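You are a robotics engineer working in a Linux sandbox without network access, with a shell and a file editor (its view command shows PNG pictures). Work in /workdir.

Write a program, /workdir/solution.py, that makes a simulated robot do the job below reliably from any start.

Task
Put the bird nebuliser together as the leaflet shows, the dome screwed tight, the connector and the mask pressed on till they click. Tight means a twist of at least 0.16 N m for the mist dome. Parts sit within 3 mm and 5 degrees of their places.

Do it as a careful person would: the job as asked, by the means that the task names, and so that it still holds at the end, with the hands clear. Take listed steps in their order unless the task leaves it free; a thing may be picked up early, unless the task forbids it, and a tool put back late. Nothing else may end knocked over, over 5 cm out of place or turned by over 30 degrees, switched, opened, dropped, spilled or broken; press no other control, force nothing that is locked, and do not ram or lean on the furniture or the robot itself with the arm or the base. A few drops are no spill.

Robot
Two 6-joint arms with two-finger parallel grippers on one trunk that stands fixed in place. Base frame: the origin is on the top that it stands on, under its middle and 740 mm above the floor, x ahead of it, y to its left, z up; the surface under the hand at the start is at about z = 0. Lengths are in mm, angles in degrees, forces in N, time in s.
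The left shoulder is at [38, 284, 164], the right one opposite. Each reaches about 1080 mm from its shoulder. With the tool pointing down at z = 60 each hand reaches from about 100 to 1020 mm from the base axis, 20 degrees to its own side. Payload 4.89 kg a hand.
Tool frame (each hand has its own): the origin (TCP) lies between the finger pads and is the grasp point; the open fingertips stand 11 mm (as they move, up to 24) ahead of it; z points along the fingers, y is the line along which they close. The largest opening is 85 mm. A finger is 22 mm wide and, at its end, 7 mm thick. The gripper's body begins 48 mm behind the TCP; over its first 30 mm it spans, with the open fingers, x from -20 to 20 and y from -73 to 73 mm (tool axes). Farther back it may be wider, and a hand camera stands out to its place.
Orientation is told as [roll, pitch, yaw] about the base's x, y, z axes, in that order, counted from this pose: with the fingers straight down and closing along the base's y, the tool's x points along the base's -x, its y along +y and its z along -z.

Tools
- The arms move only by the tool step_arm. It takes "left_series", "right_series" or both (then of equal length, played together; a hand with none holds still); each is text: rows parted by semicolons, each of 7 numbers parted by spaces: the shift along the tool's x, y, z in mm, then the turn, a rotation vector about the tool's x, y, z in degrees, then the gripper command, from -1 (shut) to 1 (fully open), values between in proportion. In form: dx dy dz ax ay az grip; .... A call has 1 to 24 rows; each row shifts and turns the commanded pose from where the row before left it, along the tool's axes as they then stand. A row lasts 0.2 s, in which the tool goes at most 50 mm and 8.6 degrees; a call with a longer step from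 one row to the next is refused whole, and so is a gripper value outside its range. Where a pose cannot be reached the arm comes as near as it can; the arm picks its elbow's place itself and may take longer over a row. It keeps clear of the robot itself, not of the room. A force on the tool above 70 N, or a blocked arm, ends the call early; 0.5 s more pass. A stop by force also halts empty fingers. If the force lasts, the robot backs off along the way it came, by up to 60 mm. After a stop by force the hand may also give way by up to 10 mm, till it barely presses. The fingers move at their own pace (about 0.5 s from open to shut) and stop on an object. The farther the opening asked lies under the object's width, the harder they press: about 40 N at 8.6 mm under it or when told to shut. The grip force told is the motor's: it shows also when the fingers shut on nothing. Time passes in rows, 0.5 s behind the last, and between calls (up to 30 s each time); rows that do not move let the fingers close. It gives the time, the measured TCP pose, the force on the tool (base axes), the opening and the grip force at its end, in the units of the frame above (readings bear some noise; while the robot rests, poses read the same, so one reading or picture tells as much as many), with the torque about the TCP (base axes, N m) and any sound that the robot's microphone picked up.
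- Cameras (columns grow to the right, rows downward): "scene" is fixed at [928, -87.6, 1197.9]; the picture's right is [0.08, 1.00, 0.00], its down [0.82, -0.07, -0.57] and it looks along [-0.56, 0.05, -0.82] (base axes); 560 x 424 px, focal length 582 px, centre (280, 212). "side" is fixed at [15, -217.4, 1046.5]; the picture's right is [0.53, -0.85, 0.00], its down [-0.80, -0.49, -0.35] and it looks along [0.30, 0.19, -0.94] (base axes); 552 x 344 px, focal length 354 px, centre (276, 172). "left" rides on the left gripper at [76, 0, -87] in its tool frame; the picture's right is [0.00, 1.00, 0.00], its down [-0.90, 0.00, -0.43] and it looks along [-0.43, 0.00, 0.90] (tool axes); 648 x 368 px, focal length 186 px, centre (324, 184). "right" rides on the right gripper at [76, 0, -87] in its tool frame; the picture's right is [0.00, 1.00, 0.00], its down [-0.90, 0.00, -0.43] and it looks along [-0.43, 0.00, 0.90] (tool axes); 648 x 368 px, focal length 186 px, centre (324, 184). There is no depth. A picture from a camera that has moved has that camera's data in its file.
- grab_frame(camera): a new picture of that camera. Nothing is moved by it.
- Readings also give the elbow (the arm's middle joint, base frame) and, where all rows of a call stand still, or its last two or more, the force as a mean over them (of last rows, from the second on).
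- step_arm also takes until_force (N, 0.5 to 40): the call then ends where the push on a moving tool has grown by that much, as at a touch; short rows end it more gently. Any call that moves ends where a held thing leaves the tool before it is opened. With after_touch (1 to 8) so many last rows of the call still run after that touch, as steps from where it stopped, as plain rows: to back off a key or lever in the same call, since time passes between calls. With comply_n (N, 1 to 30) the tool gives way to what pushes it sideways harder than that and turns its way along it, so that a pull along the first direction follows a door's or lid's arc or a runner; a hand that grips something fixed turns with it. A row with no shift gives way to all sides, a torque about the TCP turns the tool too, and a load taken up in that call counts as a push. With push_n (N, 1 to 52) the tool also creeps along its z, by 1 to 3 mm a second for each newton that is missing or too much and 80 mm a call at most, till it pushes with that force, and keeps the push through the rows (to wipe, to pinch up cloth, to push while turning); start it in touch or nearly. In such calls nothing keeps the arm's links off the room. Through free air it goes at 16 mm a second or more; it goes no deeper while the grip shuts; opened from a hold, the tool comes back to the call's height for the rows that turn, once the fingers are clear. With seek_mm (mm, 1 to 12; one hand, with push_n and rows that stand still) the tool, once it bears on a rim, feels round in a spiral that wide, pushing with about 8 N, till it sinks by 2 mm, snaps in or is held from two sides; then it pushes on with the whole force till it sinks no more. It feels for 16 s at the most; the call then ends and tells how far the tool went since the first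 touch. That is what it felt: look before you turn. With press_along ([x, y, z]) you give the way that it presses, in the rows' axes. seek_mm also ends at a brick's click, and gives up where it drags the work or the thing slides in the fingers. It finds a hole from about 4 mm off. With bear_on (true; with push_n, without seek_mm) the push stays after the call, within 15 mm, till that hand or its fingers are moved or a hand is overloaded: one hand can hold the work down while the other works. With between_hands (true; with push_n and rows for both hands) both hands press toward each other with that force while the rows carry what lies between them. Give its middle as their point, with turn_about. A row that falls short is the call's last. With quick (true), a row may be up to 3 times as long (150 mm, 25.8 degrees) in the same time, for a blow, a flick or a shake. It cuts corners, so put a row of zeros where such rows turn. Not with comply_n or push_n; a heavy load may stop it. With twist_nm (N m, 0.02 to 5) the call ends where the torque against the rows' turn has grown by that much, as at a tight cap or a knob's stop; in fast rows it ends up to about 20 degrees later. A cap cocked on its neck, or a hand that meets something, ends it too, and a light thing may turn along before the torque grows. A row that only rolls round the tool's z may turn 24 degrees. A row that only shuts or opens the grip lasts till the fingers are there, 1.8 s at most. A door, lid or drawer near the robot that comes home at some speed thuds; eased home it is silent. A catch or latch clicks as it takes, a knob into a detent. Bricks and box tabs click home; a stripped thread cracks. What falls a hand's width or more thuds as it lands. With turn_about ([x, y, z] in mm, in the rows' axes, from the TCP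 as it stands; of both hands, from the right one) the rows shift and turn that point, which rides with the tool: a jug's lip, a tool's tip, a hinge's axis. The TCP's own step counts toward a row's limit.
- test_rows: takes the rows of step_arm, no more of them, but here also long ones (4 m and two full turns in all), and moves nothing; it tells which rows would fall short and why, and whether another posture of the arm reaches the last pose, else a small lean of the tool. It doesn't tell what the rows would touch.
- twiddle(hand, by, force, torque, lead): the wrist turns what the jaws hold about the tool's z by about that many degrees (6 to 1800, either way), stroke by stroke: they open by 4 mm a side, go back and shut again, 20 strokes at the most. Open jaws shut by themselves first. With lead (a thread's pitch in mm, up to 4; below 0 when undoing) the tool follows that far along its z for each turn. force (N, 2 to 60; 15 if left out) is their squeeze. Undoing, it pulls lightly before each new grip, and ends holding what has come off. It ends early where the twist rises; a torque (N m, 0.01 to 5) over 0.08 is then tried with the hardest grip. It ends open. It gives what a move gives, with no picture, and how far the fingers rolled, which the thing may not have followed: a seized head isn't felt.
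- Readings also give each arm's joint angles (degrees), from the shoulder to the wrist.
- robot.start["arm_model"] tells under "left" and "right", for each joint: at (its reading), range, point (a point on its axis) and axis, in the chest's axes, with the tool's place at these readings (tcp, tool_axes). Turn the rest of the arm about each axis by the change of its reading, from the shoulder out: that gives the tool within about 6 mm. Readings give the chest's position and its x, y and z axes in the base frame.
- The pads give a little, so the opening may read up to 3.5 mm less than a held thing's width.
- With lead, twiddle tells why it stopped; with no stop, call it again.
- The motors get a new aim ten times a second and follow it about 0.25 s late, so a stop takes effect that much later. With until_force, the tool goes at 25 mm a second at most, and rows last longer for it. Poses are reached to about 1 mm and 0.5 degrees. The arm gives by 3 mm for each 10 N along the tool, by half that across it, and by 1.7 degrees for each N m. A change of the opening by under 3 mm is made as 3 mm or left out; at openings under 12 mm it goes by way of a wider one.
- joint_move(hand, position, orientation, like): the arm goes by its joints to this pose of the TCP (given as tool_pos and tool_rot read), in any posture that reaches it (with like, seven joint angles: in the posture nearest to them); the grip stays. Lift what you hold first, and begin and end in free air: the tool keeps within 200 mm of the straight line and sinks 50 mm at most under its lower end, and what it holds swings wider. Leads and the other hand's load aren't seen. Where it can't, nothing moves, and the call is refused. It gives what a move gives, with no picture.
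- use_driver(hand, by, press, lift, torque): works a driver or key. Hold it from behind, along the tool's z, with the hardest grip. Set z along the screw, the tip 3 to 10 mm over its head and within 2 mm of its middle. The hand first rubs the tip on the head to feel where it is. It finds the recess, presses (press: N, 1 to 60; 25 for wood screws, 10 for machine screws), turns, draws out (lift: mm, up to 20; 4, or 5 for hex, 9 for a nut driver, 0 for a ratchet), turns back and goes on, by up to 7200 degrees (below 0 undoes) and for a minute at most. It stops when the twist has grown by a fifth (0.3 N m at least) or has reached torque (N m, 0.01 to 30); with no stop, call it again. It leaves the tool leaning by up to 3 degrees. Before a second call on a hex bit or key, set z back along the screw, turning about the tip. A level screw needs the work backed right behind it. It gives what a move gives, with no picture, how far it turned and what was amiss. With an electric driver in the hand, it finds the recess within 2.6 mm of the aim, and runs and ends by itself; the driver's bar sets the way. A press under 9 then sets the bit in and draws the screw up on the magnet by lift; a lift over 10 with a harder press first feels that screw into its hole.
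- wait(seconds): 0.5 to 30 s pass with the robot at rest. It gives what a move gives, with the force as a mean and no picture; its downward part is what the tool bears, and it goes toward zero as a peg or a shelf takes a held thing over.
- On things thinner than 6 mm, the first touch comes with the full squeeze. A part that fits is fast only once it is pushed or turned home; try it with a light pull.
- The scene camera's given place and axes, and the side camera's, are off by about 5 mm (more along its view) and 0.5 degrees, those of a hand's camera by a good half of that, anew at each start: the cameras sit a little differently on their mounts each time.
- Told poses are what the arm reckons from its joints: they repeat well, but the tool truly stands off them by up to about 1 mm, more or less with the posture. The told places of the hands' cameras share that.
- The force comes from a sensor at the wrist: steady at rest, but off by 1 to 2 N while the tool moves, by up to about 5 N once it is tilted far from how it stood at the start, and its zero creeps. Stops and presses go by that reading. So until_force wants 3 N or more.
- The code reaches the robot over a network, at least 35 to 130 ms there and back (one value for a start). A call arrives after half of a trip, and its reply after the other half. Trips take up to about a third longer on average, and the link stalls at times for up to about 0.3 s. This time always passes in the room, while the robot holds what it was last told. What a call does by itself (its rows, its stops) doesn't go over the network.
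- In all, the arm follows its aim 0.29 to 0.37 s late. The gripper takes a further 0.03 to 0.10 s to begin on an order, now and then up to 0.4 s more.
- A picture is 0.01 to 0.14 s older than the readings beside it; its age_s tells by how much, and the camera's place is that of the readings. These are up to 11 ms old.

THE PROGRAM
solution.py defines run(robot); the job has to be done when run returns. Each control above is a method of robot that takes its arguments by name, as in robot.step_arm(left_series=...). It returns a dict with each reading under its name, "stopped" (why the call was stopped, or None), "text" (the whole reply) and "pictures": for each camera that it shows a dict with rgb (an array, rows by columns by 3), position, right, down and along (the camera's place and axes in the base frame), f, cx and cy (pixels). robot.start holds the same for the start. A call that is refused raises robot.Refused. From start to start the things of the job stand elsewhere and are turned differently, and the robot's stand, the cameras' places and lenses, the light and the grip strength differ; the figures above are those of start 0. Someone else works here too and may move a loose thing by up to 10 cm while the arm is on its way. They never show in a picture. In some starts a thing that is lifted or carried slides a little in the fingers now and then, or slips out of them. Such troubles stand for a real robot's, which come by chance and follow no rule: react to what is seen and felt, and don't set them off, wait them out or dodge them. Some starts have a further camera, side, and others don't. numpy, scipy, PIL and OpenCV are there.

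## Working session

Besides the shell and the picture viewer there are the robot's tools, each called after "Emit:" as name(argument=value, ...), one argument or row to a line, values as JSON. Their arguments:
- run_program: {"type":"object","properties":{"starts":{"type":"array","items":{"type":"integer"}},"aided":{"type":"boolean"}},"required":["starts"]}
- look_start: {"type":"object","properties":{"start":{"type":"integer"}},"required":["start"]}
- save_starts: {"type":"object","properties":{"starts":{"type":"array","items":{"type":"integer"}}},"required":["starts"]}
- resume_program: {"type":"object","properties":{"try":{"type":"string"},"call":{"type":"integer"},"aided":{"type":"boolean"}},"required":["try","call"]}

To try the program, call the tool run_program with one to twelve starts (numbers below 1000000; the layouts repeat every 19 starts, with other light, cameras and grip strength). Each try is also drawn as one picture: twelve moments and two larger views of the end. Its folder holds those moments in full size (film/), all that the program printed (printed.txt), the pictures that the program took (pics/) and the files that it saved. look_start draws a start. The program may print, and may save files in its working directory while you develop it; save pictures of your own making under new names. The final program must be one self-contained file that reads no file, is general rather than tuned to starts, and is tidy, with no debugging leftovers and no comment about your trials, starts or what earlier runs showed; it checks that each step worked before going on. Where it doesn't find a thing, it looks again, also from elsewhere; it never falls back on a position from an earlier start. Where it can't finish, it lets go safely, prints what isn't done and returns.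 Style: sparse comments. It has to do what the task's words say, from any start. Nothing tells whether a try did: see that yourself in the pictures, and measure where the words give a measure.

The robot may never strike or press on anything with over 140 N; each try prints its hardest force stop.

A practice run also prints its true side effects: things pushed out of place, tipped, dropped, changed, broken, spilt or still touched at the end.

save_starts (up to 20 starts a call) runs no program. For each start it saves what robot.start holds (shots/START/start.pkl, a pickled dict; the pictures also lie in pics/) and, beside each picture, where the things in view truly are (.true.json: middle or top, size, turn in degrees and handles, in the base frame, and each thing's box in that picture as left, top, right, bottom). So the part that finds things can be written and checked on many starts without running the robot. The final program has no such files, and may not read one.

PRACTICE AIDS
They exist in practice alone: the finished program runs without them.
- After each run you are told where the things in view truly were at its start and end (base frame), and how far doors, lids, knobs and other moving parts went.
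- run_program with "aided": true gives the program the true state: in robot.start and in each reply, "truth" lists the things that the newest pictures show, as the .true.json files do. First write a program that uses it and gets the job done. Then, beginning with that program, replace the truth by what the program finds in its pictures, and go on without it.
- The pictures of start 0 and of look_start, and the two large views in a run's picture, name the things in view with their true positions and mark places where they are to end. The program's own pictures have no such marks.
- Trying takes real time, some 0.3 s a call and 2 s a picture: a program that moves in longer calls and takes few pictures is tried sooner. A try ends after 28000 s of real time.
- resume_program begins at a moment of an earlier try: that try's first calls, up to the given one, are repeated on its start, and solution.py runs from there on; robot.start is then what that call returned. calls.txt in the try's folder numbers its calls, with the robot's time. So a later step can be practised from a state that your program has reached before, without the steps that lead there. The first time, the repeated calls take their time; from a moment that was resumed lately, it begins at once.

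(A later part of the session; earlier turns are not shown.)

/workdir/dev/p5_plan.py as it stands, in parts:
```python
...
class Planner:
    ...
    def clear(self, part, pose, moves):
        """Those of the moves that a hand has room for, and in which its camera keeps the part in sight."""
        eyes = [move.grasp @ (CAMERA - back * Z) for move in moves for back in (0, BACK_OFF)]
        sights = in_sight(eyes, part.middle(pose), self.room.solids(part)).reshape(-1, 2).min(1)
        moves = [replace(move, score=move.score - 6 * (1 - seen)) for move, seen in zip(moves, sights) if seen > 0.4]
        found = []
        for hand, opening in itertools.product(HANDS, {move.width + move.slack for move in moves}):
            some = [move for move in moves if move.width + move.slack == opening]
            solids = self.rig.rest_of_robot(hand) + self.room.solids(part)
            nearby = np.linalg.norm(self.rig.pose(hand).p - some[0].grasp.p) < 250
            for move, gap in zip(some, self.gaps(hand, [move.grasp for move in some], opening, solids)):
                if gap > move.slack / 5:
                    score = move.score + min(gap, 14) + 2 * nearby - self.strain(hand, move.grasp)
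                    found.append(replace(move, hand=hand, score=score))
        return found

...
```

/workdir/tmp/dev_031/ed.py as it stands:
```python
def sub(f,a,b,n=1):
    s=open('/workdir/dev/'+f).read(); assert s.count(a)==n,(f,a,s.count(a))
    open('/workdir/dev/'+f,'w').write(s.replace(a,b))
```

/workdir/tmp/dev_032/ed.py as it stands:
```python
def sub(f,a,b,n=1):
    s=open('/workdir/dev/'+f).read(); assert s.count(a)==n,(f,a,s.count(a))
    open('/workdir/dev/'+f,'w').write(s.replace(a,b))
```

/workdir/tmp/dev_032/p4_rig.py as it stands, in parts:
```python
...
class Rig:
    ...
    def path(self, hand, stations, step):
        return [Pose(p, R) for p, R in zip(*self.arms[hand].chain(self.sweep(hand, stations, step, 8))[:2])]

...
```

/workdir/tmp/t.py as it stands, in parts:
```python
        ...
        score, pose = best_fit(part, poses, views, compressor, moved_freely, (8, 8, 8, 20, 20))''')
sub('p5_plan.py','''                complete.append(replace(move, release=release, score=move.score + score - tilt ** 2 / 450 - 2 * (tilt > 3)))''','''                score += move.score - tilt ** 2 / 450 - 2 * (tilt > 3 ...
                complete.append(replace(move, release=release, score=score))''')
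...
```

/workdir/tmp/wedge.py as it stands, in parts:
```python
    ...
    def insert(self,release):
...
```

```bash
cd /workdir && cat tmp/wedge.py tmp/chk.py tmp/v.py dev/load.py dev/mc.py dev/build.py; ls runs | tail -30
```

```text
    rng=np.random.default_rng(int(robot.start['pictures']['left']['rgb'].sum()%1000)); done=set(); plain=Job.insert
    def insert(self,release):
        part=self.hold.part; hand=self.hold.hand
        if part in done or part is CUP: return plain(self,release)
        done.add(part); u=self.room.unit.p
        for _ in range(200):
            s=rng.choice([-1,1]); spot=u+[s*(59+part.radius+3),rng.uniform(-10,70),0]
            lean=rng.choice([-1,1])*rng.uniform(60,110)
            goal=part.resting(spot,spin(X,lean)@Z,rng.uniform(15,50))
            tool=Pose(goal.p,goal.R@spin(Z,rng.uniform(0,360)))@self.hold.pose.inv()
            if tool.axis[2]>0.1 or self.rig.arms[hand].joints(tool) is None: continue
            if clearance(self.rig.arms[hand],self.rig.arms[hand].joints(tool),hand_points(min(85,self.hold.width+16)),self.rig.rest_of_robot(hand)+self.room.solids(part))[0]<5: continue
            if min(q(goal@part.points()).min() for q in self.room.solids(part)+MAST)<1: continue
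            if self.rig.travel(hand,tool): break
        else: return plain(self,release)
        self.check(); _spy.log('!!! wedge',part.name,part.middle(goal)); self.let_go(); raise Trouble('dropped on purpose')
    Job.insert=insert
    _run(robot)
exec(open('/workdir/dev/mc.py').read().split("if __name__")[0])
L=layouts()
for k in (0,17):
    room,rig,pl=setup(k,L); room.loose[CUP]=CUP.resting(room.unit.p,-Z,50); print(simulate(room,rig,pl,CUP))
room,rig,pl=setup(15,L); room.loose[CUP]=CUP.resting([414,118],Z); print(simulate(room,rig,pl,CUP))
exec(open('/workdir/dev/load.py').read())
room,rig,eyes=world(7); ims=[]
L=open('runs/037_start102/log.txt').read().splitlines()
names=[[l for l in L[:i] if ' pic ' in l][-1].split()[2] for i,l in enumerate(L) if 'not where it was' in l]
for n in names[:4]:
    v=pview(eyes,'runs/037_start102/%s.pkl'%n); ims.append(show(v,[(BAFFLE,room.loose[BAFFLE])],2,crop=(174,60,474,290))); print(n,likeness(BAFFLE,room.loose[BAFFLE],v),in_sight(v.camera.p,BAFFLE.middle(room.loose[BAFFLE]),room.solids(BAFFLE)))
sheet(ims,2)
import pickle,sys,time,glob,os
for f in ('p1_base','p3_arm','p2_see','p4_rig','p5_plan','p6_eyes','p7_job'): exec(compile(open('/workdir/dev/%s.py'%f).read(),'/workdir/dev/%s.py'%f,'exec'))
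from PIL import Image
class Fake:
    Refused=Exception
    def __init__(s,k=0): s.start=pickle.load(open('/workdir/shots/%d/start.pkl'%k,'rb'))
def world(k=0):
    room=Room(); rig=Rig(Fake(k),room); return room,rig,Eyes(rig,room)
def pview(eyes,f,hand=None):
    d=pickle.load(open(f,'rb')); eyes.rig.state=d['state']
    hand=hand or d.get('hand') or min(HANDS,key=lambda h:np.linalg.norm(np.array(d['state'][h+'_tool_pos'])-d['position']))
    j=d.get('job')
    if j:
        P=lambda t:None if t is None else Pose(*t); N={p.name:p for p in PARTS}; room=eyes.room
        room.unit,room.leaflet=P(j['unit']),P(j['leaflet']); room.loose={N[a]:P(b) for a,b in j['loose'].items()}; room.fitted={N[a]:P(b) for a,b in j['fitted'].items()}
        eyes.mount={h:P(m) for h,m in j['mount'].items()}; eyes.lens={h:P(m) for h,m in j['lens'].items()}; eyes.grey=dict(j['grey'])
    v=eyes.view(hand,d); v.raw=d; v.neck=j and j['neck'].get(hand); v.hold=j and j['hold'] and (N[j['hold'][0]],P(j['hold'][1])); v.truth={t['name']:t for t in d.get('truth') or []}; v.hand=hand; return v
def show(v,items=(),scale=2,masks=True,crop=None):
    im=cv2.resize(v.raw['rgb'],None,fx=scale,fy=scale,interpolation=cv2.INTER_CUBIC)
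    if masks:
        for m,c in ((v.hidden,(255,0,255)),(v.case,(0,255,255))):
            cs,_=cv2.findContours(cv2.resize(m.astype(np.uint8),None,fx=scale,fy=scale,interpolation=0),cv2.RETR_LIST,cv2.CHAIN_APPROX_NONE); cv2.drawContours(im,cs,-1,c,1)
    for part,pose in items:
        for u in v.project(pose@outline(part,pose,v)[0]):
            x,y=np.round((u+.5)*scale-.5).astype(int)
            if 0<=x<im.shape[1] and 0<=y<im.shape[0]: im[y,x]=(255,0,0) if part is not CUP else (0,0,255)
    if crop: im=im[crop[1]*scale:crop[3]*scale,crop[0]*scale:crop[2]*scale]
    return im
def sheet(ims,cols,out='/workdir/tmp/a.png'):
    H=max(i.shape[0] for i in ims); W=max(i.shape[1] for i in ims); m=np.zeros((H*math.ceil(len(ims)/cols),W*cols,3),np.uint8)
    for k,i in enumerate(ims): m[k//cols*H:k//cols*H+i.shape[0],k%cols*W:k%cols*W+i.shape[1]]=i
    Image.fromarray(m).save(out)
def leaflet_truth(truth):
    t=[t for t in truth if t['name']=='leaflet' and t['centre'][0]<700][0]; R=spin(Z,t['yaw']+90); return Pose(np.array(t['centre'])*[1,1,0]-R@(96.5*X),R)
def yaw(p): return math.degrees(math.atan2(p.R[1,0],p.R[0,0]))
def lean(p): return angle(p.axis,Z)
def dirn(p): return math.degrees(math.atan2(p.axis[1],p.axis[0]))
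np.set_printoptions(precision=2,suppress=True,linewidth=200)
def dots(v,part,pose,scale=4,crop=None,reach=2,floor=-99):
    pts,ns=outline(part,pose,v); uv=v.project(pose@pts); tg,ok=v.edges(part.tint,uv,ns,reach); sh=v.open_at(uv,v.fingers)&((pose@pts)[:,2]>floor)
    if crop is None: c=(uv.min(0)+uv.max(0))/2; crop=np.r_[c-80,c+80].astype(int)
    im=cv2.resize(cv2.warpAffine(v.raw['rgb'],np.float32([[1,0,-crop[0]],[0,1,-crop[1]]]),(int(crop[2]-crop[0]),int(crop[3]-crop[1]))),None,fx=scale,fy=scale,interpolation=cv2.INTER_CUBIC)
    q=lambda u:tuple(np.round((u-crop[:2]+.5)*scale-.5).astype(int).tolist())
    for u,t,o,s in zip(uv,tg,ok,sh):
        if s: cv2.circle(im,q(u),1,(0,255,0) if o and np.linalg.norm(t-u)<1 else (255,255,0) if o else (255,0,0),-1)
        if s and o: cv2.line(im,q(u),q(t),(255,0,255),1)
    return im
def plot(groups,title='',size=420):
    allv=np.concatenate([g for g,_ in groups if len(g)]); lo,hi=allv.min(0),allv.max(0); im=np.full((size,size,3),255,np.uint8)
    q=lambda v:(int(30+(v[0]-lo[0])/(hi[0]-lo[0])*(size-40)),int(size-20-(v[1]-lo[1])/(hi[1]-lo[1])*(size-40)))
    for ax in (0,1):
        st=10**math.floor(math.log10((hi[ax]-lo[ax])/2)); st*=2 if (hi[ax]-lo[ax])/st>10 else 1
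        for t in np.arange(math.ceil(lo[ax]/st)*st,hi[ax],st):
            a,b=lo.copy(),hi.copy(); a[ax]=b[ax]=t; cv2.line(im,q(a),q(b),(220,220,220),1); x,y=q(a); cv2.putText(im,'%g'%t,(x-10,y+14) if ax==0 else (0,y+4),0,0.35,(0,0,0))
    for g,c in groups:
        for v in g: cv2.circle(im,q(v),1,c,-1)
    cv2.putText(im,title,(40,14),0,0.5,(0,0,0)); return im
exec(open('/workdir/dev/load.py').read())
def layouts():
    f='/workdir/dev/layouts.pkl'
    if not os.path.exists(f):
        L={}
        for k in range(19):
            room,rig,eyes=world(k); d=glob.glob('/workdir/runs/01[78]_start%d'%k)[0]
            vs=[pview(eyes,'%s/%s_%s.pkl'%(d,a,h),h) for a in ('sv','sw') for h in HANDS]
            u=find_compressor(vs); T={}
            for v in vs+[pview(eyes,'%s/up_%s.pkl'%(d,h),h) for h in HANDS]: T.update({t['name']:t for t in v.raw['truth'] if t['name']!='leaflet' or t['centre'][0]<700})
            lf=leaflet_truth(list(T.values()))
            L[k]=dict(unit=np.array([round((u.p[0]-28)/50)*50+28,round((u.p[1]-10)/50)*50+10,0.]),leaflet=(lf.p,lf.R),parts={n:(t['centre'],t['yaw'],t['tilt']) for n,t in T.items()}); print(k,u.p,L[k]['unit'],yaw(u))
        pickle.dump(L,open(f,'wb'))
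    return pickle.load(open(f,'rb'))
def setup(k,L):
    room,rig,eyes=world(k); l=L[k]; room.unit=upright(l['unit']); room.leaflet=Pose(*l['leaflet'])
    for p in PARTS:
        c,y,t=l['parts'][p.name]; room.loose[p]=p.resting(c,heading(y) if t>45 else Z)
    rig.pose=lambda h:PARKED[h]
    return room,rig,Planner(rig,room)
def simulate(room,rig,pl,part):
    out=[]
    for stage in range(4):
        pose=room.loose[part]; t=time.time()
        for n,m in enumerate(pl.moves(part,pose,True)):
            arm=rig.arms[m.hand]
            if next(rig.routes(m.hand,arm.joints(PARKED[m.hand]),m.grasp.shifted(-BACK_OFF*m.grasp.axis),hand_points(min(m.width+m.slack,85)),45),None): break
        else: return out+['NO GRIP']
        held=m.grasp.inv()@pose; del room.loose[part]
        goal=m.release.shifted((room.top()+16-part.seat)*Z if m.seats else 35*Z)
        way=next(rig.routes(m.hand,arm.joints(m.grasp.shifted(BACK_OFF*Z)),goal,np.concatenate([hand_points(m.width),held@part.points()]),30),None)
        sight=angle(m.grasp@[76,0,-87]-part.middle(pose),pose.axis)
        out.append('%s%s%s w%.0f s%.0f t%.0f/%.0f v%.0f %.1fs%s'%(m.hand[0],'D' if m.seats else 'S','*'*n,m.width,m.slack,angle(m.grasp.axis,-Z),angle(m.release.axis,-Z),sight,time.time()-t,'' if way else ' NOWAY'))
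        if m.seats: return out
        p=m.release@held; l=min(part.rests,key=lambda r:abs(r-lean(p)))
        room.loose[part]=part.resting(part.middle(p),spin(np.cross(Z,p.axis)+1e-6*X,l)@Z)
    return out+['LOOP']
def scatter(room,rig,part,rng,far=100,leans=None,gap=8):
    p0=room.loose[part]; solids=room.solids(part)+MAST+[rod(b*[1,1,0],b,80) for b in (a.base*a.flip for a in rig.arms.values())]
    while True:
        c=part.middle(p0)+heading(rng.uniform(0,360))*rng.uniform(.3,1)*far
        pose=part.resting(c,spin(heading(rng.uniform(0,360)),rng.choice(leans) if leans else lean(p0))@Z)
        if min(s(pose@part.points()).min() for s in solids)>gap: room.loose[part]=pose; return min(s(pose@part.points()).min() for s in solids)
if __name__=='__main__':
    L=layouts(); mode=sys.argv[1]; rng=np.random.default_rng(int(sys.argv[2]) if len(sys.argv)>2 else 0)
    for k in range(19):
        room,rig,pl=setup(k,L)
        for part in PARTS:
            g=None
            if mode=='move': g=scatter(room,rig,part,rng)
            if mode=='drop':
                room.loose[part]=upright(room.unit.p+rng.normal(0,40,3)); g=scatter(room,rig,part,rng,160,part.rests,1)
            p=room.loose[part]
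            if mode!='base' or part in (DOME,CONNECTOR) or 1: r=simulate(room,rig,pl,part)
            print(k,part.name[-4:],part.middle(p).round(),'lean %.0f dir %.0f'%(lean(p),dirn(p)),'gap %.0f'%g if g else '',' | '.join(r),flush=True)
            room.loose.pop(part,None); room.fitted[part]=upright(room.unit.p+part.seat*Z)
import sys
src=''.join(open('/workdir/dev/%s.py'%f).read().rstrip('\n')+'\n\n' for f in ('p1_base','p3_arm','p2_see','p4_rig','p5_plan','p6_eyes','p7_job')).rstrip('\n')+'\n'
if 'final' not in sys.argv:
    src+='''

import sys; sys.path.insert(0,'/workdir/dev')
import spy as _spy
_run = run
def run(robot):
    robot = _spy.instrument(globals(), robot)
'''+(open(sys.argv[1]).read() if len(sys.argv)>1 else '    _run(robot)\n')
open('/workdir/solution.py','w').write(src)
compile(src,'solution.py','exec'); print(len(src.splitlines()),'lines')
032_start101
032_start102
032_start103
032_start104
032_start105
032_start106
032_start107
032_start108
032_start109
032_start110
032_start111
033_start111
034_start111
035_start111
036_start112
036_start113
036_start114
036_start115
036_start116
036_start117
036_start118
036_start119
037_start102
037_start103
037_start106
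037_start108
037_start111
037_start112
037_start96
037_start99
```

```bash
cd /workdir && cat runs/037_start102/printed.txt | head -40; grep -n "not where\|wedge\|reach_for\|take\|locate" runs/037_start102/log.txt | head -60; python3 tmp/v.py
```

```text
The medicine cup is in place.
Trying again: dropped on purpose.
Trying again: the mist baffle is not where it was.
Trying again: the mist baffle is not where it was.
Trying again: the mist baffle is not where it was.
Trying again: the mist baffle is not where it was.
Trying again: the mist baffle is not where it was.
Stopped: the mist baffle is not where it was.
Not fitted: mist baffle, mist dome, ribbed connector, beak mask
56:    reach_for left seats True w 38 score 18.1 grasp [340.02 220.48  39.76] [ 0.  0. -1.] release [277.76 -40.05  89.76] [ 0.  0. -1.] (5.0s)
87:    reach_for left seats True w 17.5 score 18.9 grasp [286.63 133.62  36.73] [ 0.  0. -1.] release [277.76 -40.05 111.73] [ 0.  0. -1.] (4.7s)
98:!!! wedge mist baffle [358.76 -38.55  56.95]
142:    reach_for right seats False w 17.5 score 5.9 grasp [ 428.88 -105.22   37.53] [ 0.  0. -1.] release [ 320.   -300.     37.53] [ 0.  0. -1.] (10.5s)
153:>>> Trying again: the mist baffle is not where it was. [238s]
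192:    reach_for right seats False w 17.5 score 9.5 grasp [ 428.81 -105.27   36.73] [ 0.  0. -1.] release [ 320.   -300.     36.72] [ 0.  0. -1.] (5.8s)
203:>>> Trying again: the mist baffle is not where it was. [313s]
242:    reach_for right seats False w 17.5 score 12.3 grasp [ 429.15 -105.27   36.72] [ 0.  0. -1.] release [ 320.   -300.     36.72] [ 0.  0. -1.] (5.4s)
253:>>> Trying again: the mist baffle is not where it was. [391s]
325:    reach_for right seats False w 17.5 score 16.4 grasp [ 428.88 -105.16   36.72] [ 0.  0. -1.] release [ 320.   -300.     36.72] [ 0.  0. -1.] (4.7s)
336:>>> Trying again: the mist baffle is not where it was. [503s]
475:    reach_for right seats False w 17.5 score 12.7 grasp [ 428.75 -105.11   37.53] [ 0.  0. -1.] release [ 320.   -300.     37.53] [ 0.  0. -1.] (7.0s)
486:>>> Trying again: the mist baffle is not where it was. [701s]
525:    reach_for right seats False w 17.5 score 9.8 grasp [ 428.67 -105.75   36.73] [ 0.  0. -1.] release [ 320.   -300.     36.73] [ 0.  0. -1.] (4.9s)
536:>>> Stopped: the mist baffle is not where it was. [761s]
v041 (0.5691394805908203, 0.5220810770988464, array([0, 0])) [0.67]
v056 (0.3010609447956085, 0.5370587110519409, array([0, 0])) [0.5]
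v071 (0.5524693727493286, 0.5016480088233948, array([0, 0])) [0.67]
v098 (0.5847578048706055, 0.5119601488113403, array([0, 0])) [0.67]
```

View /workdir/tmp/a.png

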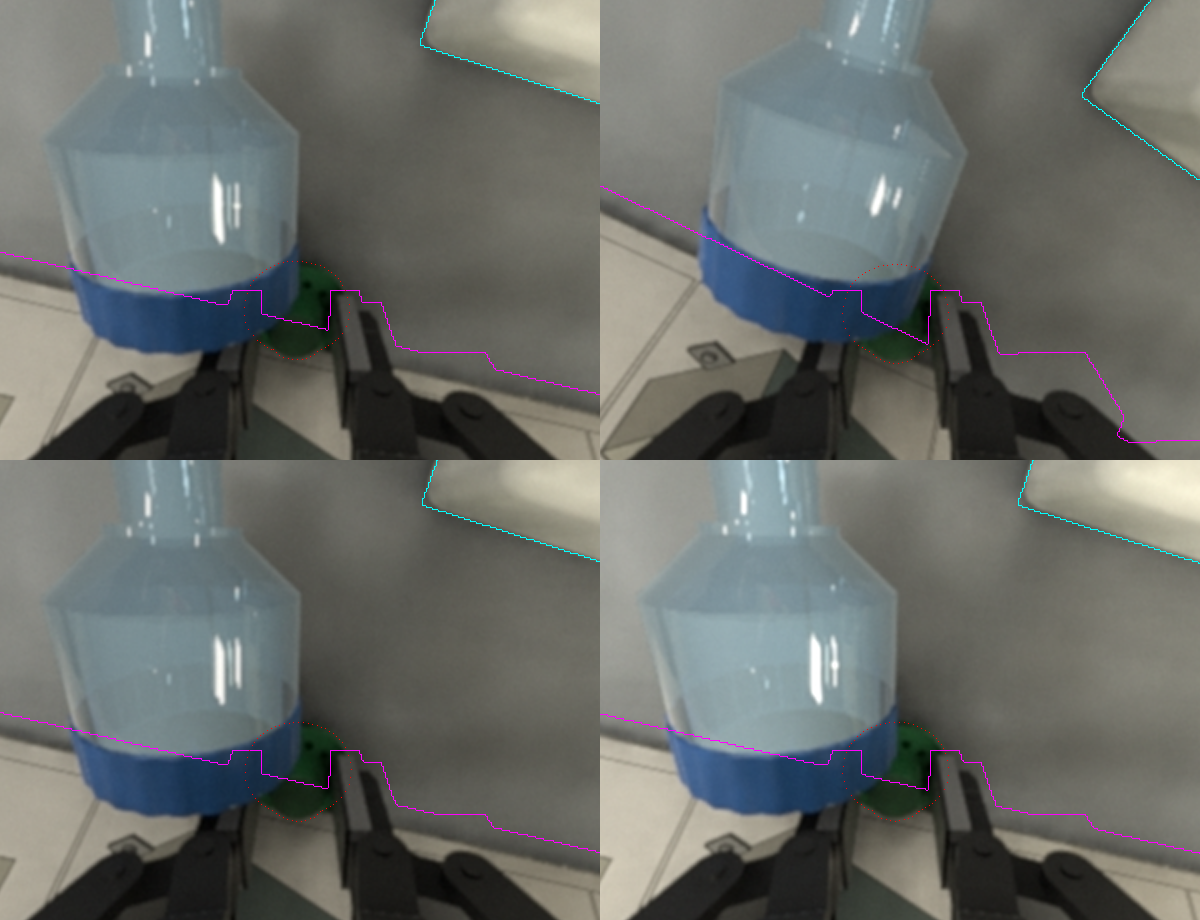

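```bash
cd /workdir && nproc && cp -r dev tmp/dev_037 && (for s in 1 2; do python3 dev/mc.py move $s > tmp/m04_move$s.txt & python3 dev/mc.py drop $s > tmp/m04_drop$s.txt & done; wait); grep -c "NO GRIP" tmp/m04_*; grep -c "LOOP\|NOWAY" tmp/m04_*
```

```text
2
tmp/m04_drop1.txt:2
tmp/m04_drop2.txt:3
tmp/m04_move1.txt:1
tmp/m04_move2.txt:0
tmp/m04_drop1.txt:0
tmp/m04_drop2.txt:1
tmp/m04_move1.txt:0
tmp/m04_move2.txt:0
```

```bash
cd /workdir && python3 - <<'E'
import sys; sys.path.insert(0,'dev')
from ed import sub
sub('p5_plan.py','zip(moves, sights) if seen > 0.4]','zip(moves, sights) if seen > 0.7]')
E
(python3 dev/mc.py base > tmp/m07_base.txt; python3 tmp/chk.py) & (for s in 1 2; do python3 dev/mc.py drop $s > tmp/m07_drop$s.txt; done) ; wait;  grep -c "NO GRIP" tmp/m07_*; grep -c "LOOP\|NOWAY" tmp/m07_*; strip(){ sed -E 's/ [0-9.]+s( |$)/ /g' $1; }; diff <(strip tmp/base_new.txt) <(strip tmp/m07_base.txt); for s in 1 2; do diff <(strip tmp/m04_drop$s.txt) <(strip tmp/m07_drop$s.txt); done; grep "NO GRIP\|LOOP\|NOWAY" tmp/m07_drop*
```

```text
['lS w38 s8 t45/45 v105 4.0s', 'lD w38 s16 t50/40 v70 0.4s']
['rS w38 s8 t45/45 v105 3.9s', 'rD w38 s16 t40/50 v80 0.3s']
['lS w38 s8 t0/0 v34 2.5s', 'lD w38 s16 t0/0 v34 0.5s']
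tmp/m07_base.txt:0
tmp/m07_drop1.txt:2
tmp/m07_drop2.txt:3
tmp/m07_base.txt:0
tmp/m07_drop1.txt:0
tmp/m07_drop2.txt:1
21c21
< 4  cup [275. -67.  16.] lean 180 dir 90 gap 5 rS w38 s16 t0/0 v142 | lS w38 s16 t45/45 v99 | lD w38 s16 t40/50 v80 
---
> 4  cup [275. -67.  16.] lean 180 dir 90 gap 5 lS w38 s16 t45/45 v171 | lD w38 s16 t45/45 v75 
46c46
< 9  cup [294. -84.  19.] lean 90 dir 89 gap 3 rS w38 s16 t15/50 v37 | rD w38 s16 t0/0 v34 
---
> 9  cup [294. -84.  19.] lean 90 dir 89 gap 3 rS w38 s16 t15/65 v113 | rD w38 s16 t0/0 v34 
40c40
< 7 mask [368.  48.  30.] lean 180 dir 90 gap 4 lS w30 s16 t45/60 v109 | lD w58 s16 t40/34 v61 
---
> 7 mask [368.  48.  30.] lean 180 dir 90 gap 4 rS w30 s16 t0/0 v148 | lS w58 s16 t45/60 v92 | lD w58 s16 t35/40 v66 
tmp/m07_drop1.txt:1 ffle [417. 131.  14.] lean 126 dir -88 gap 12 NO GRIP
tmp/m07_drop1.txt:17 mask [ 83. -22.  22.] lean 74 dir -96 gap 16 NO GRIP
tmp/m07_drop2.txt:1 dome [238.  60.  28.] lean 122 dir -72 gap 2 NO GRIP
tmp/m07_drop2.txt:6 ctor [141.  51.  15.] lean 90 dir -82 gap 12 NO GRIP
tmp/m07_drop2.txt:9 ffle [159. -73.  12.] lean 180 dir 90 gap 37 rS w38 s16 t20/34 v126 1.8s | rS w38 s16 t45/56 v119 2.5s NOWAY | rD w18 s16 t0/0 v34 0.4s
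tmp/m07_drop2.txt:16 ffle [ 40. -80.  14.] lean 126 dir -150 gap 20 NO GRIP
```

```bash
cd /workdir && python3 dev/build.py tmp/wedge.py
```

```text
1772 lines
```

Emit:
run_program(
  starts=[102,100,101,104,105,107],
  aided=true,
)

```text
start 102: the program ran to its end; ended at 1700 s after 1645 calls; force stops 0; side effects: none; picture: runs/038_start102/film.png
truly, at the start (base frame, mm): medicine cup middle [340.0, 220.0, 16.0], turned 156.0 degrees; mist baffle middle [286.0, 133.0, 13.0], turned -69.0 degrees; mist dome middle [380.0, -147.0, 29.0], turned -167.0 degrees; ribbed connector middle [219.0, 128.0, 15.0], turned 58.0 degrees; beak mask middle [165.0, -223.0, 30.0], turned 66.0 degrees; leaflet middle [545.0, -73.0, 133.0], turned -91.0 degrees
truly, at the end (base frame, mm): medicine cup middle [277.0, -40.0, 66.0], turned 115.0 degrees; mist baffle middle [434.0, -156.0, 14.0], turned 115.0 degrees; mist dome middle [383.0, -164.0, 28.0], turned -80.0 degrees; ribbed connector middle [219.0, 128.0, 15.0], turned 58.0 degrees; beak mask middle [165.0, -223.0, 30.0], turned 66.0 degrees
Trying again: the medicine cup is not where it was.
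The medicine cup is in place.
Trying again: dropped on purpose.
Trying again: the mist baffle is not to be seen.
Trying again: the mist baffle is not to be seen.
Trying again: the mist baffle is not to be seen.
Trying again: the mist baffle is not to be seen.
Trying again: the mist baffle is not to be seen.
Stopped: the mist baffle is not to be seen.
Not fitted: mist baffle, mist dome, ribbed connector, beak mask

start 100: the program ran to its end; ended at 853 s after 577 calls; force stops 0; side effects: none; picture: runs/038_start100/film.png
truly, at the start (base frame, mm): medicine cup middle [397.0, 253.0, 16.0], turned 137.0 degrees; mist baffle middle [250.0, -187.0, 13.0], turned 76.0 degrees; mist dome middle [426.0, -227.0, 29.0], turned -179.0 degrees; ribbed connector middle [298.0, 266.0, 15.0], turned -132.0 degrees; beak mask middle [300.0, -23.0, 30.0], turned 98.0 degrees; leaflet middle [610.0, 123.0, 133.0], turned -97.0 degrees
truly, at the end (base frame, mm): medicine cup middle [328.0, 60.0, 66.0], turned 107.0 degrees; mist baffle middle [327.0, 60.0, 88.0], turned -139.0 degrees; mist dome middle [328.0, 60.0, 91.0], turned 152.0 degrees; ribbed connector middle [328.0, 60.0, 140.0], turned -138.0 degrees; beak mask middle [329.0, 59.0, 181.0], turned -108.0 degrees
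The medicine cup is in place.
Trying again: dropped on purpose.
The mist baffle is in place.
Trying again: dropped on purpose.
The mist dome is in place.
Trying again: dropped on purpose.
The ribbed connector is in place.
Trying again: dropped on purpose.
Trying again: stopped in row 1 (left hand): the held thing left the tool.
The beak mask is in place.

start 101: the program ran to its end; ended at 892 s after 652 calls; force stops 0; side effects: none; picture: runs/038_start101/film.png
truly, at the start (base frame, mm): medicine cup middle [187.0, 284.0, 16.0], turned 142.0 degrees; mist baffle middle [340.0, -192.0, 13.0], turned -72.0 degrees; mist dome middle [337.0, -311.0, 29.0], turned 178.0 degrees; ribbed connector middle [114.0, 133.0, 15.0], turned -38.0 degrees; beak mask middle [175.0, -196.0, 30.0], turned 36.0 degrees; leaflet middle [520.0, 18.0, 133.0], turned -89.0 degrees; leaflet middle [848.0, 10.0, 133.0], turned 90.0 degrees
truly, at the end (base frame, mm): medicine cup middle [228.0, 10.0, 66.0], turned -37.0 degrees; mist baffle middle [228.0, 10.0, 88.0], turned -61.0 degrees; mist dome middle [228.0, 10.0, 91.0], turned -151.0 degrees; ribbed connector middle [228.0, 10.0, 140.0], turned -161.0 degrees; beak mask middle [228.0, 10.0, 181.0], turned 44.0 degrees
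The medicine cup is in place.
Trying again: dropped on purpose.
The mist baffle is in place.
Trying again: dropped on purpose.
Trying again: the mist dome is not where it was.
The mist dome is in place.
Trying again: dropped on purpose.
The ribbed connector is in place.
Trying again: dropped on purpose.
The beak mask is in place.

start 104: the program ran to its end; ended at 718 s after 515 calls; force stops 0; side effects: none; picture: runs/038_start104/film.png
truly, at the start (base frame, mm): medicine cup middle [290.0, 195.0, 16.0], turned -48.0 degrees; mist baffle middle [287.0, -237.0, 13.0], turned 120.0 degrees; mist dome middle [79.0, -130.0, 29.0], turned -123.0 degrees; ribbed connector middle [132.0, 218.0, 15.0], turned 5.0 degrees; beak mask middle [446.0, -315.0, 30.0], turned 164.0 degrees; leaflet middle [465.0, 141.0, 133.0], turned -94.0 degrees
truly, at the end (base frame, mm): medicine cup middle [278.0, 10.0, 66.0], turned -80.0 degrees; mist baffle middle [278.0, 10.0, 88.0], turned 151.0 degrees; mist dome middle [278.0, 10.0, 91.0], turned -115.0 degrees; ribbed connector middle [278.0, 10.0, 140.0], turned 66.0 degrees; beak mask middle [278.0, 10.0, 181.0], turned -16.0 degrees
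The medicine cup is in place.
The mist baffle is in place.
Trying again: dropped on purpose.
The mist dome is in place.
Trying again: dropped on purpose.
The ribbed connector is in place.
Trying again: the beak mask is not where it was.
Trying again: dropped on purpose.
The beak mask is in place.

start 105: the program ran to its end; ended at 824 s after 578 calls; force stops 0; side effects: none; picture: runs/038_start105/film.png
truly, at the start (base frame, mm): medicine cup middle [425.0, 146.0, 16.0], turned -85.0 degrees; mist baffle middle [111.0, 1.0, 13.0], turned 52.0 degrees; mist dome middle [322.0, -186.0, 29.0], turned -163.0 degrees; ribbed connector middle [197.0, 105.0, 15.0], turned -50.0 degrees; beak mask middle [205.0, -312.0, 30.0], turned -58.0 degrees; leaflet middle [606.0, 119.0, 133.0], turned -98.0 degrees
truly, at the end (base frame, mm): medicine cup middle [328.0, 10.0, 66.0], turned -132.0 degrees; mist baffle middle [328.0, 10.0, 88.0], turned -100.0 degrees; mist dome middle [328.0, 10.0, 91.0], turned 6.0 degrees; ribbed connector middle [328.0, 10.0, 140.0], turned -42.0 degrees; beak mask middle [328.0, 10.0, 181.0], turned -71.0 degrees
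The medicine cup is in place.
Trying again: dropped on purpose.
The mist baffle is in place.
Trying again: the mist dome is not where it was.
Trying again: dropped on purpose.
The mist dome is in place.
Trying again: dropped on purpose.
The ribbed connector is in place.
Trying again: dropped on purpose.
The beak mask is in place.

start 107: the program ran to its end; ended at 2044 s after 1801 calls; force stops 0; side effects: neb dome on the floor; picture: runs/038_start107/film.png
truly, at the start (base frame, mm): medicine cup middle [435.0, 290.0, 16.0], turned -164.0 degrees; mist baffle middle [546.0, -81.0, 13.0], turned -3.0 degrees; mist dome middle [229.0, 9.0, 29.0], turned -27.0 degrees; ribbed connector middle [179.0, 357.0, 15.0], turned -164.0 degrees; beak mask middle [388.0, -47.0, 30.0], turned -88.0 degrees; leaflet middle [593.0, 219.0, 133.0], turned -91.0 degrees
truly, at the end (base frame, mm): medicine cup middle [328.0, 110.0, 66.0], turned 165.0 degrees; mist baffle middle [328.0, 111.0, 88.0], turned 91.0 degrees; mist dome middle [-841.0, -615.0, -711.0], turned -157.0 degrees; ribbed connector middle [179.0, 357.0, 15.0], turned -164.0 degrees; beak mask middle [320.0, -139.0, 30.0], turned -87.0 degrees
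The medicine cup is in place.
Trying again: stopped in row 24 (right hand): the held thing left the tool.
The mist baffle is in place.
Trying again: dropped on purpose.
Trying again: the mist dome is not to be seen.
Trying again: the mist dome is not to be seen.
Trying again: the mist dome is not to be seen.
Trying again: the mist dome is not to be seen.
Trying again: the mist dome is not to be seen.
Stopped: the mist dome is not to be seen.
Not fitted: mist dome, ribbed connector, beak mask
```

```bash
cd /workdir && grep -n "!!!\|>>>" runs/038_start102/log.txt | head -20; sed -n '/!!! wedge/,$p' runs/038_start102/log.txt | head -90 | cut -c1-220
```

```text
61:>>> Trying again: the medicine cup is not where it was. [81s]
91:>>> The medicine cup is in place. [112s]
112:!!! wedge mist baffle [358.78 -38.56  56.95]
115:>>> Trying again: dropped on purpose. [135s]
271:>>> Trying again: the mist baffle is not to be seen. [313s]
427:>>> Trying again: the mist baffle is not to be seen. [480s]
583:>>> Trying again: the mist baffle is not to be seen. [653s]
739:>>> Trying again: the mist baffle is not to be seen. [819s]
897:>>> Trying again: the mist baffle is not to be seen. [994s]
1054:>>> Stopped: the mist baffle is not to be seen. [1170s]
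1055:>>> Not fitted: mist baffle, mist dome, ribbed connector, beak mask [1170s]
!!! wedge mist baffle [358.78 -38.56  56.95]
#142 t170 step l  [359.1, -16.0, 66.9] [-59.8, -35.2, -18.6] F [-2.61, -1.34, -2.54] w 34.0 0.0  
#143 t172 step l  [359.3, 33.9, 89.5] [-59.9, -35.3, -18.5] F [-2.7, -1.7, -2.8] w 34.0 0.1  
>>> Trying again: dropped on purpose. [135s]
#145 t176 step l  [380.5, 200.3, 380.4] [0.0, -14.8, 0.0] F [0.7, -0.2, -0.4] w 34.0 0.1  
#147 pic v030 left
#149 t180 step r  [379.2, -200.0, 380.5] [-0.3, -14.9, 0.3] F [-0.4, -1.0, 0.8] w 85.1 0.1  
#151 pic v031 right
#153 t183 step l  [290.1, 199.8, 399.8] [0.1, 9.9, 0.0] F [0.3, 0.0, -0.4] w 34.0 0.1  
#155 pic v032 left
#157 t186 step r  [289.8, -200.2, 400.6] [0.1, 9.8, -0.1] F [-0.2, 0.6, 0.1] w 85.1 0.0  
#159 pic v033 right
    identify baffle 0.00 None TRUE [434.0, -156.0, 14.0] tilt 127 yaw 115.0 z [-11.0, 39.0] (0.1s)
#161 t189 step l  [400.5, 470.1, 379.7] [-0.3, 0.3, -0.1] F [0.4, -0.2, -0.4] w 34.0 0.0  
#163 pic v034 left
#165 t192 step r  [399.8, -470.3, 379.9] [0.3, 0.2, 0.1] F [0.1, 0.5, 0.4] w 85.1 0.0  
#167 pic v035 right
    identify baffle 0.00 None TRUE [434.0, -156.0, 14.0] tilt 127 yaw 115.0 z [-11.0, 39.0] (0.1s)
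#169 t196 step l  [520.7, 299.3, 420.2] [0.1, -4.9, 0.1] F [0.6, 0.5, -0.1] w 34.0 0.1  
#171 pic v036 left
#173 t199 step r  [520.4, -299.1, 418.7] [0.0, -4.7, -0.1] F [-0.3, -0.9, 1.0] w 85.1 0.1  
#175 pic v037 right
    identify baffle 0.44 [ 441.47 -155.27   14.46] lean 126.0 dir -124 TRUE [434.0, -156.0, 14.0] tilt 127 yaw 115.0 z [-11.0, 39.0] (1.5s)
    identify k mask 0.42 [ 180.65 -171.23   22.34] lean 74.5 dir -131 TRUE [165.0, -223.0, 30.0] tilt 0 yaw 66.0 z [0.0, 59.0] (1.2s)
#177 t205 step r  [229.5, -170.7, 330.1] [-0.2, 25.1, -0.1] F [0.8, 0.9, -0.1] w 85.1 0.1  
#179 pic v038 right
#181 t209 step l  [229.8, 170.5, 329.6] [0.1, 24.9, 0.1] F [-0.1, 0.2, -0.6] w 34.0 0.0  
#183 pic v039 left
    identify baffle 0.53 [ 438.31 -156.12   14.46] lean 126.0 dir -135 TRUE [434.0, -156.0, 14.0] tilt 127 yaw 115.0 z [-11.0, 39.0] (1.3s)
#185 t214 step l  [400.7, 520.5, 379.6] [-0.1, 0.1, -0.2] F [0.4, 0.1, -0.3] w 34.0 0.0  
#187 t217 step r  [274.2, -42.4, 193.6] [-0.2, -21.7, 29.9] F [-0.8, -1.1, 1.0] w 85.1 0.0  
#189 pic v040 right
#191 t222 step r  [356.9, -86.8, 139.6] [0.0, 40.0, -30.1] F [-1.2, 1.7, 0.0] w 85.1 0.1  
#193 pic v041 right
    identify baffle 0.00 None TRUE [434.0, -156.0, 14.0] tilt 127 yaw 115.0 z [-11.0, 39.0] (0.1s)
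#195 t226 step r  [379.3, -200.3, 380.1] [0.1, -15.0, 0.3] F [0.2, -0.2, 0.5] w 85.1 0.0  
#197 pic v042 right
#199 t230 step l  [380.0, 200.2, 379.8] [0.0, -14.9, -0.2] F [1.2, 0.3, -0.1] w 34.0 0.0  
#201 pic v043 left
#203 t232 step r  [290.1, -199.9, 400.3] [0.1, 9.7, 0.2] F [0.2, 0.4, -0.1] w 85.1 0.1  
#205 pic v044 right
#207 t235 step l  [290.1, 199.4, 399.6] [0.2, 9.9, 0.3] F [0.1, 0.3, -0.6] w 34.0 0.2  
#209 pic v045 left
    identify baffle 0.00 None TRUE [434.0, -156.0, 14.0] tilt 127 yaw 115.0 z [-11.0, 39.0] (0.1s)
#211 t239 step l  [400.5, 469.6, 379.8] [-0.4, 0.1, 0.0] F [0.6, 0.0, -0.2] w 34.0 0.1  
#213 pic v046 left
#215 t242 step r  [400.5, -470.0, 379.8] [0.0, 0.3, 0.0] F [-0.2, 0.9, 0.8] w 85.1 0.1  
#217 pic v047 right
    identify baffle 0.00 None TRUE [434.0, -156.0, 14.0] tilt 127 yaw 115.0 z [-11.0, 39.0] (0.1s)
#219 t246 step l  [520.9, 299.2, 419.2] [0.2, -5.1, 0.2] F [0.6, 0.3, -0.6] w 34.0 0.1  
#221 pic v048 left
#223 t249 step r  [520.6, -299.0, 419.9] [-0.1, -5.0, 0.2] F [-0.2, 0.1, 0.1] w 85.1 0.1  
#225 pic v049 right
    identify baffle 0.44 [ 441.99 -155.02   14.46] lean 126.0 dir -126 TRUE [434.0, -156.0, 14.0] tilt 127 yaw 115.0 z [-11.0, 39.0] (0.7s)
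    identify k mask 0.46 [ 183.66 -171.16   22.34] lean 74.5 dir -137 TRUE [165.0, -223.0, 30.0] tilt 0 yaw 66.0 z [0.0, 59.0] (1.3s)
#227 t254 step r  [229.5, -170.7, 329.5] [-0.1, 24.9, -0.1] F [0.0, 1.0, 0.5] w 85.1 0.1  
#229 pic v050 right
#231 t258 step l  [229.3, 170.6, 329.4] [-0.1, 24.7, 0.1] F [-0.3, 0.7, -0.6] w 34.0 0.1  
#233 pic v051 left
    identify baffle 0.51 [ 437.97 -156.38   14.46] lean 126.0 dir -136 TRUE [434.0, -156.0, 14.0] tilt 127 yaw 115.0 z [-11.0, 39.0] (1.3s)
#235 t263 step l  [400.9, 520.1, 379.6] [-0.1, 0.1, -0.2] F [0.2, 0.4, -0.4] w 34.0 0.1  
#237 t266 step r  [275.1, -41.3, 193.3] [0.0, -22.0, 30.1] F [-0.3, -0.9, 0.9] w 85.1 0.1  
#239 pic v052 right
#241 t271 step r  [277.8, 52.2, 140.5] [0.3, 39.9, 90.0] F [0.3, 1.1, -0.7] w 85.1 0.0  
#243 pic v053 right
    identify baffle 0.00 None TRUE [434.0, -156.0, 14.0] tilt 127 yaw 115.0 z [-11.0, 39.0] (0.1s)
#245 t276 step r  [380.0, -200.0, 380.0] [0.1, -15.0, 0.0] F [0.0, 0.1, 0.8] w 85.1 0.0  
#247 pic v054 right
#249 t279 step l  [380.1, 199.7, 378.9] [0.4, -15.1, 0.0] F [1.1, 0.8, -0.1] w 34.0 0.0  
#251 pic v055 left
#253 t282 step l  [290.0, 199.7, 399.5] [0.0, 9.9, -0.3] F [0.5, 0.7, -0.3] w 34.0 0.1  
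#255 pic v056 left
#257 t285 step r  [289.6, -200.3, 400.7] [0.0, 9.9, 0.1] F [0.0, 0.2, -0.1] w 85.1 0.0  
#259 pic v057 right
    identify baffle 0.00 None TRUE [434.0, -156.0, 14.0] tilt 127 yaw 115.0 z [-11.0, 39.0] (0.1s)
#261 t289 step l  [400.0, 470.4, 379.9] [-0.1, 0.1, -0.1] F [0.3, 0.3, -0.4] w 34.0 0.0  
#263 pic v058 left
#265 t292 step r  [400.5, -470.5, 379.9] [0.2, 0.1, -0.1] F [-0.7, 0.0, 0.5] w 85.1 0.0  
#267 pic v059 right
    identify baffle 0.00 None TRUE [434.0, -156.0, 14.0] tilt 127 yaw 115.0 z [-11.0, 39.0] (0.2s)
#269 t296 step l  [520.7, 299.9, 419.5] [0.2, -4.7, 0.1] F [0.4, 0.7, -0.2] w 34.0 0.1  
#271 pic v060 left
#273 t299 step r  [519.8, -299.8, 419.9] [-0.3, -4.8, 0.3] F [-0.1, -0.6, -0.1] w 85.1 0.0  
#275 pic v061 right
    identify baffle 0.45 [ 441.1  -154.95   14.46] lean 126.0 dir -121 TRUE [434.0, -156.0, 14.0] tilt 127 yaw 115.0 z [-11.0, 39.0] (2.5s)
    identify k mask 0.42 [ 197.47 -180.41   22.34] lean 74.5 dir -159 TRUE [165.0, -223.0, 30.0] tilt 0 yaw 66.0 z [0.0, 59.0] (1.7s)
#277 t305 step l  [230.1, 170.4, 329.3] [0.1, 24.9, 0.0] F [0.2, 0.2, -0.6] w 34.0 0.1  
#279 pic v062 left
#281 t308 step r  [230.1, -169.6, 329.3] [-0.2, 24.9, -0.3] F [0.1, 1.0, 0.2] w 85.1 0.1  
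#283 pic v063 right
```

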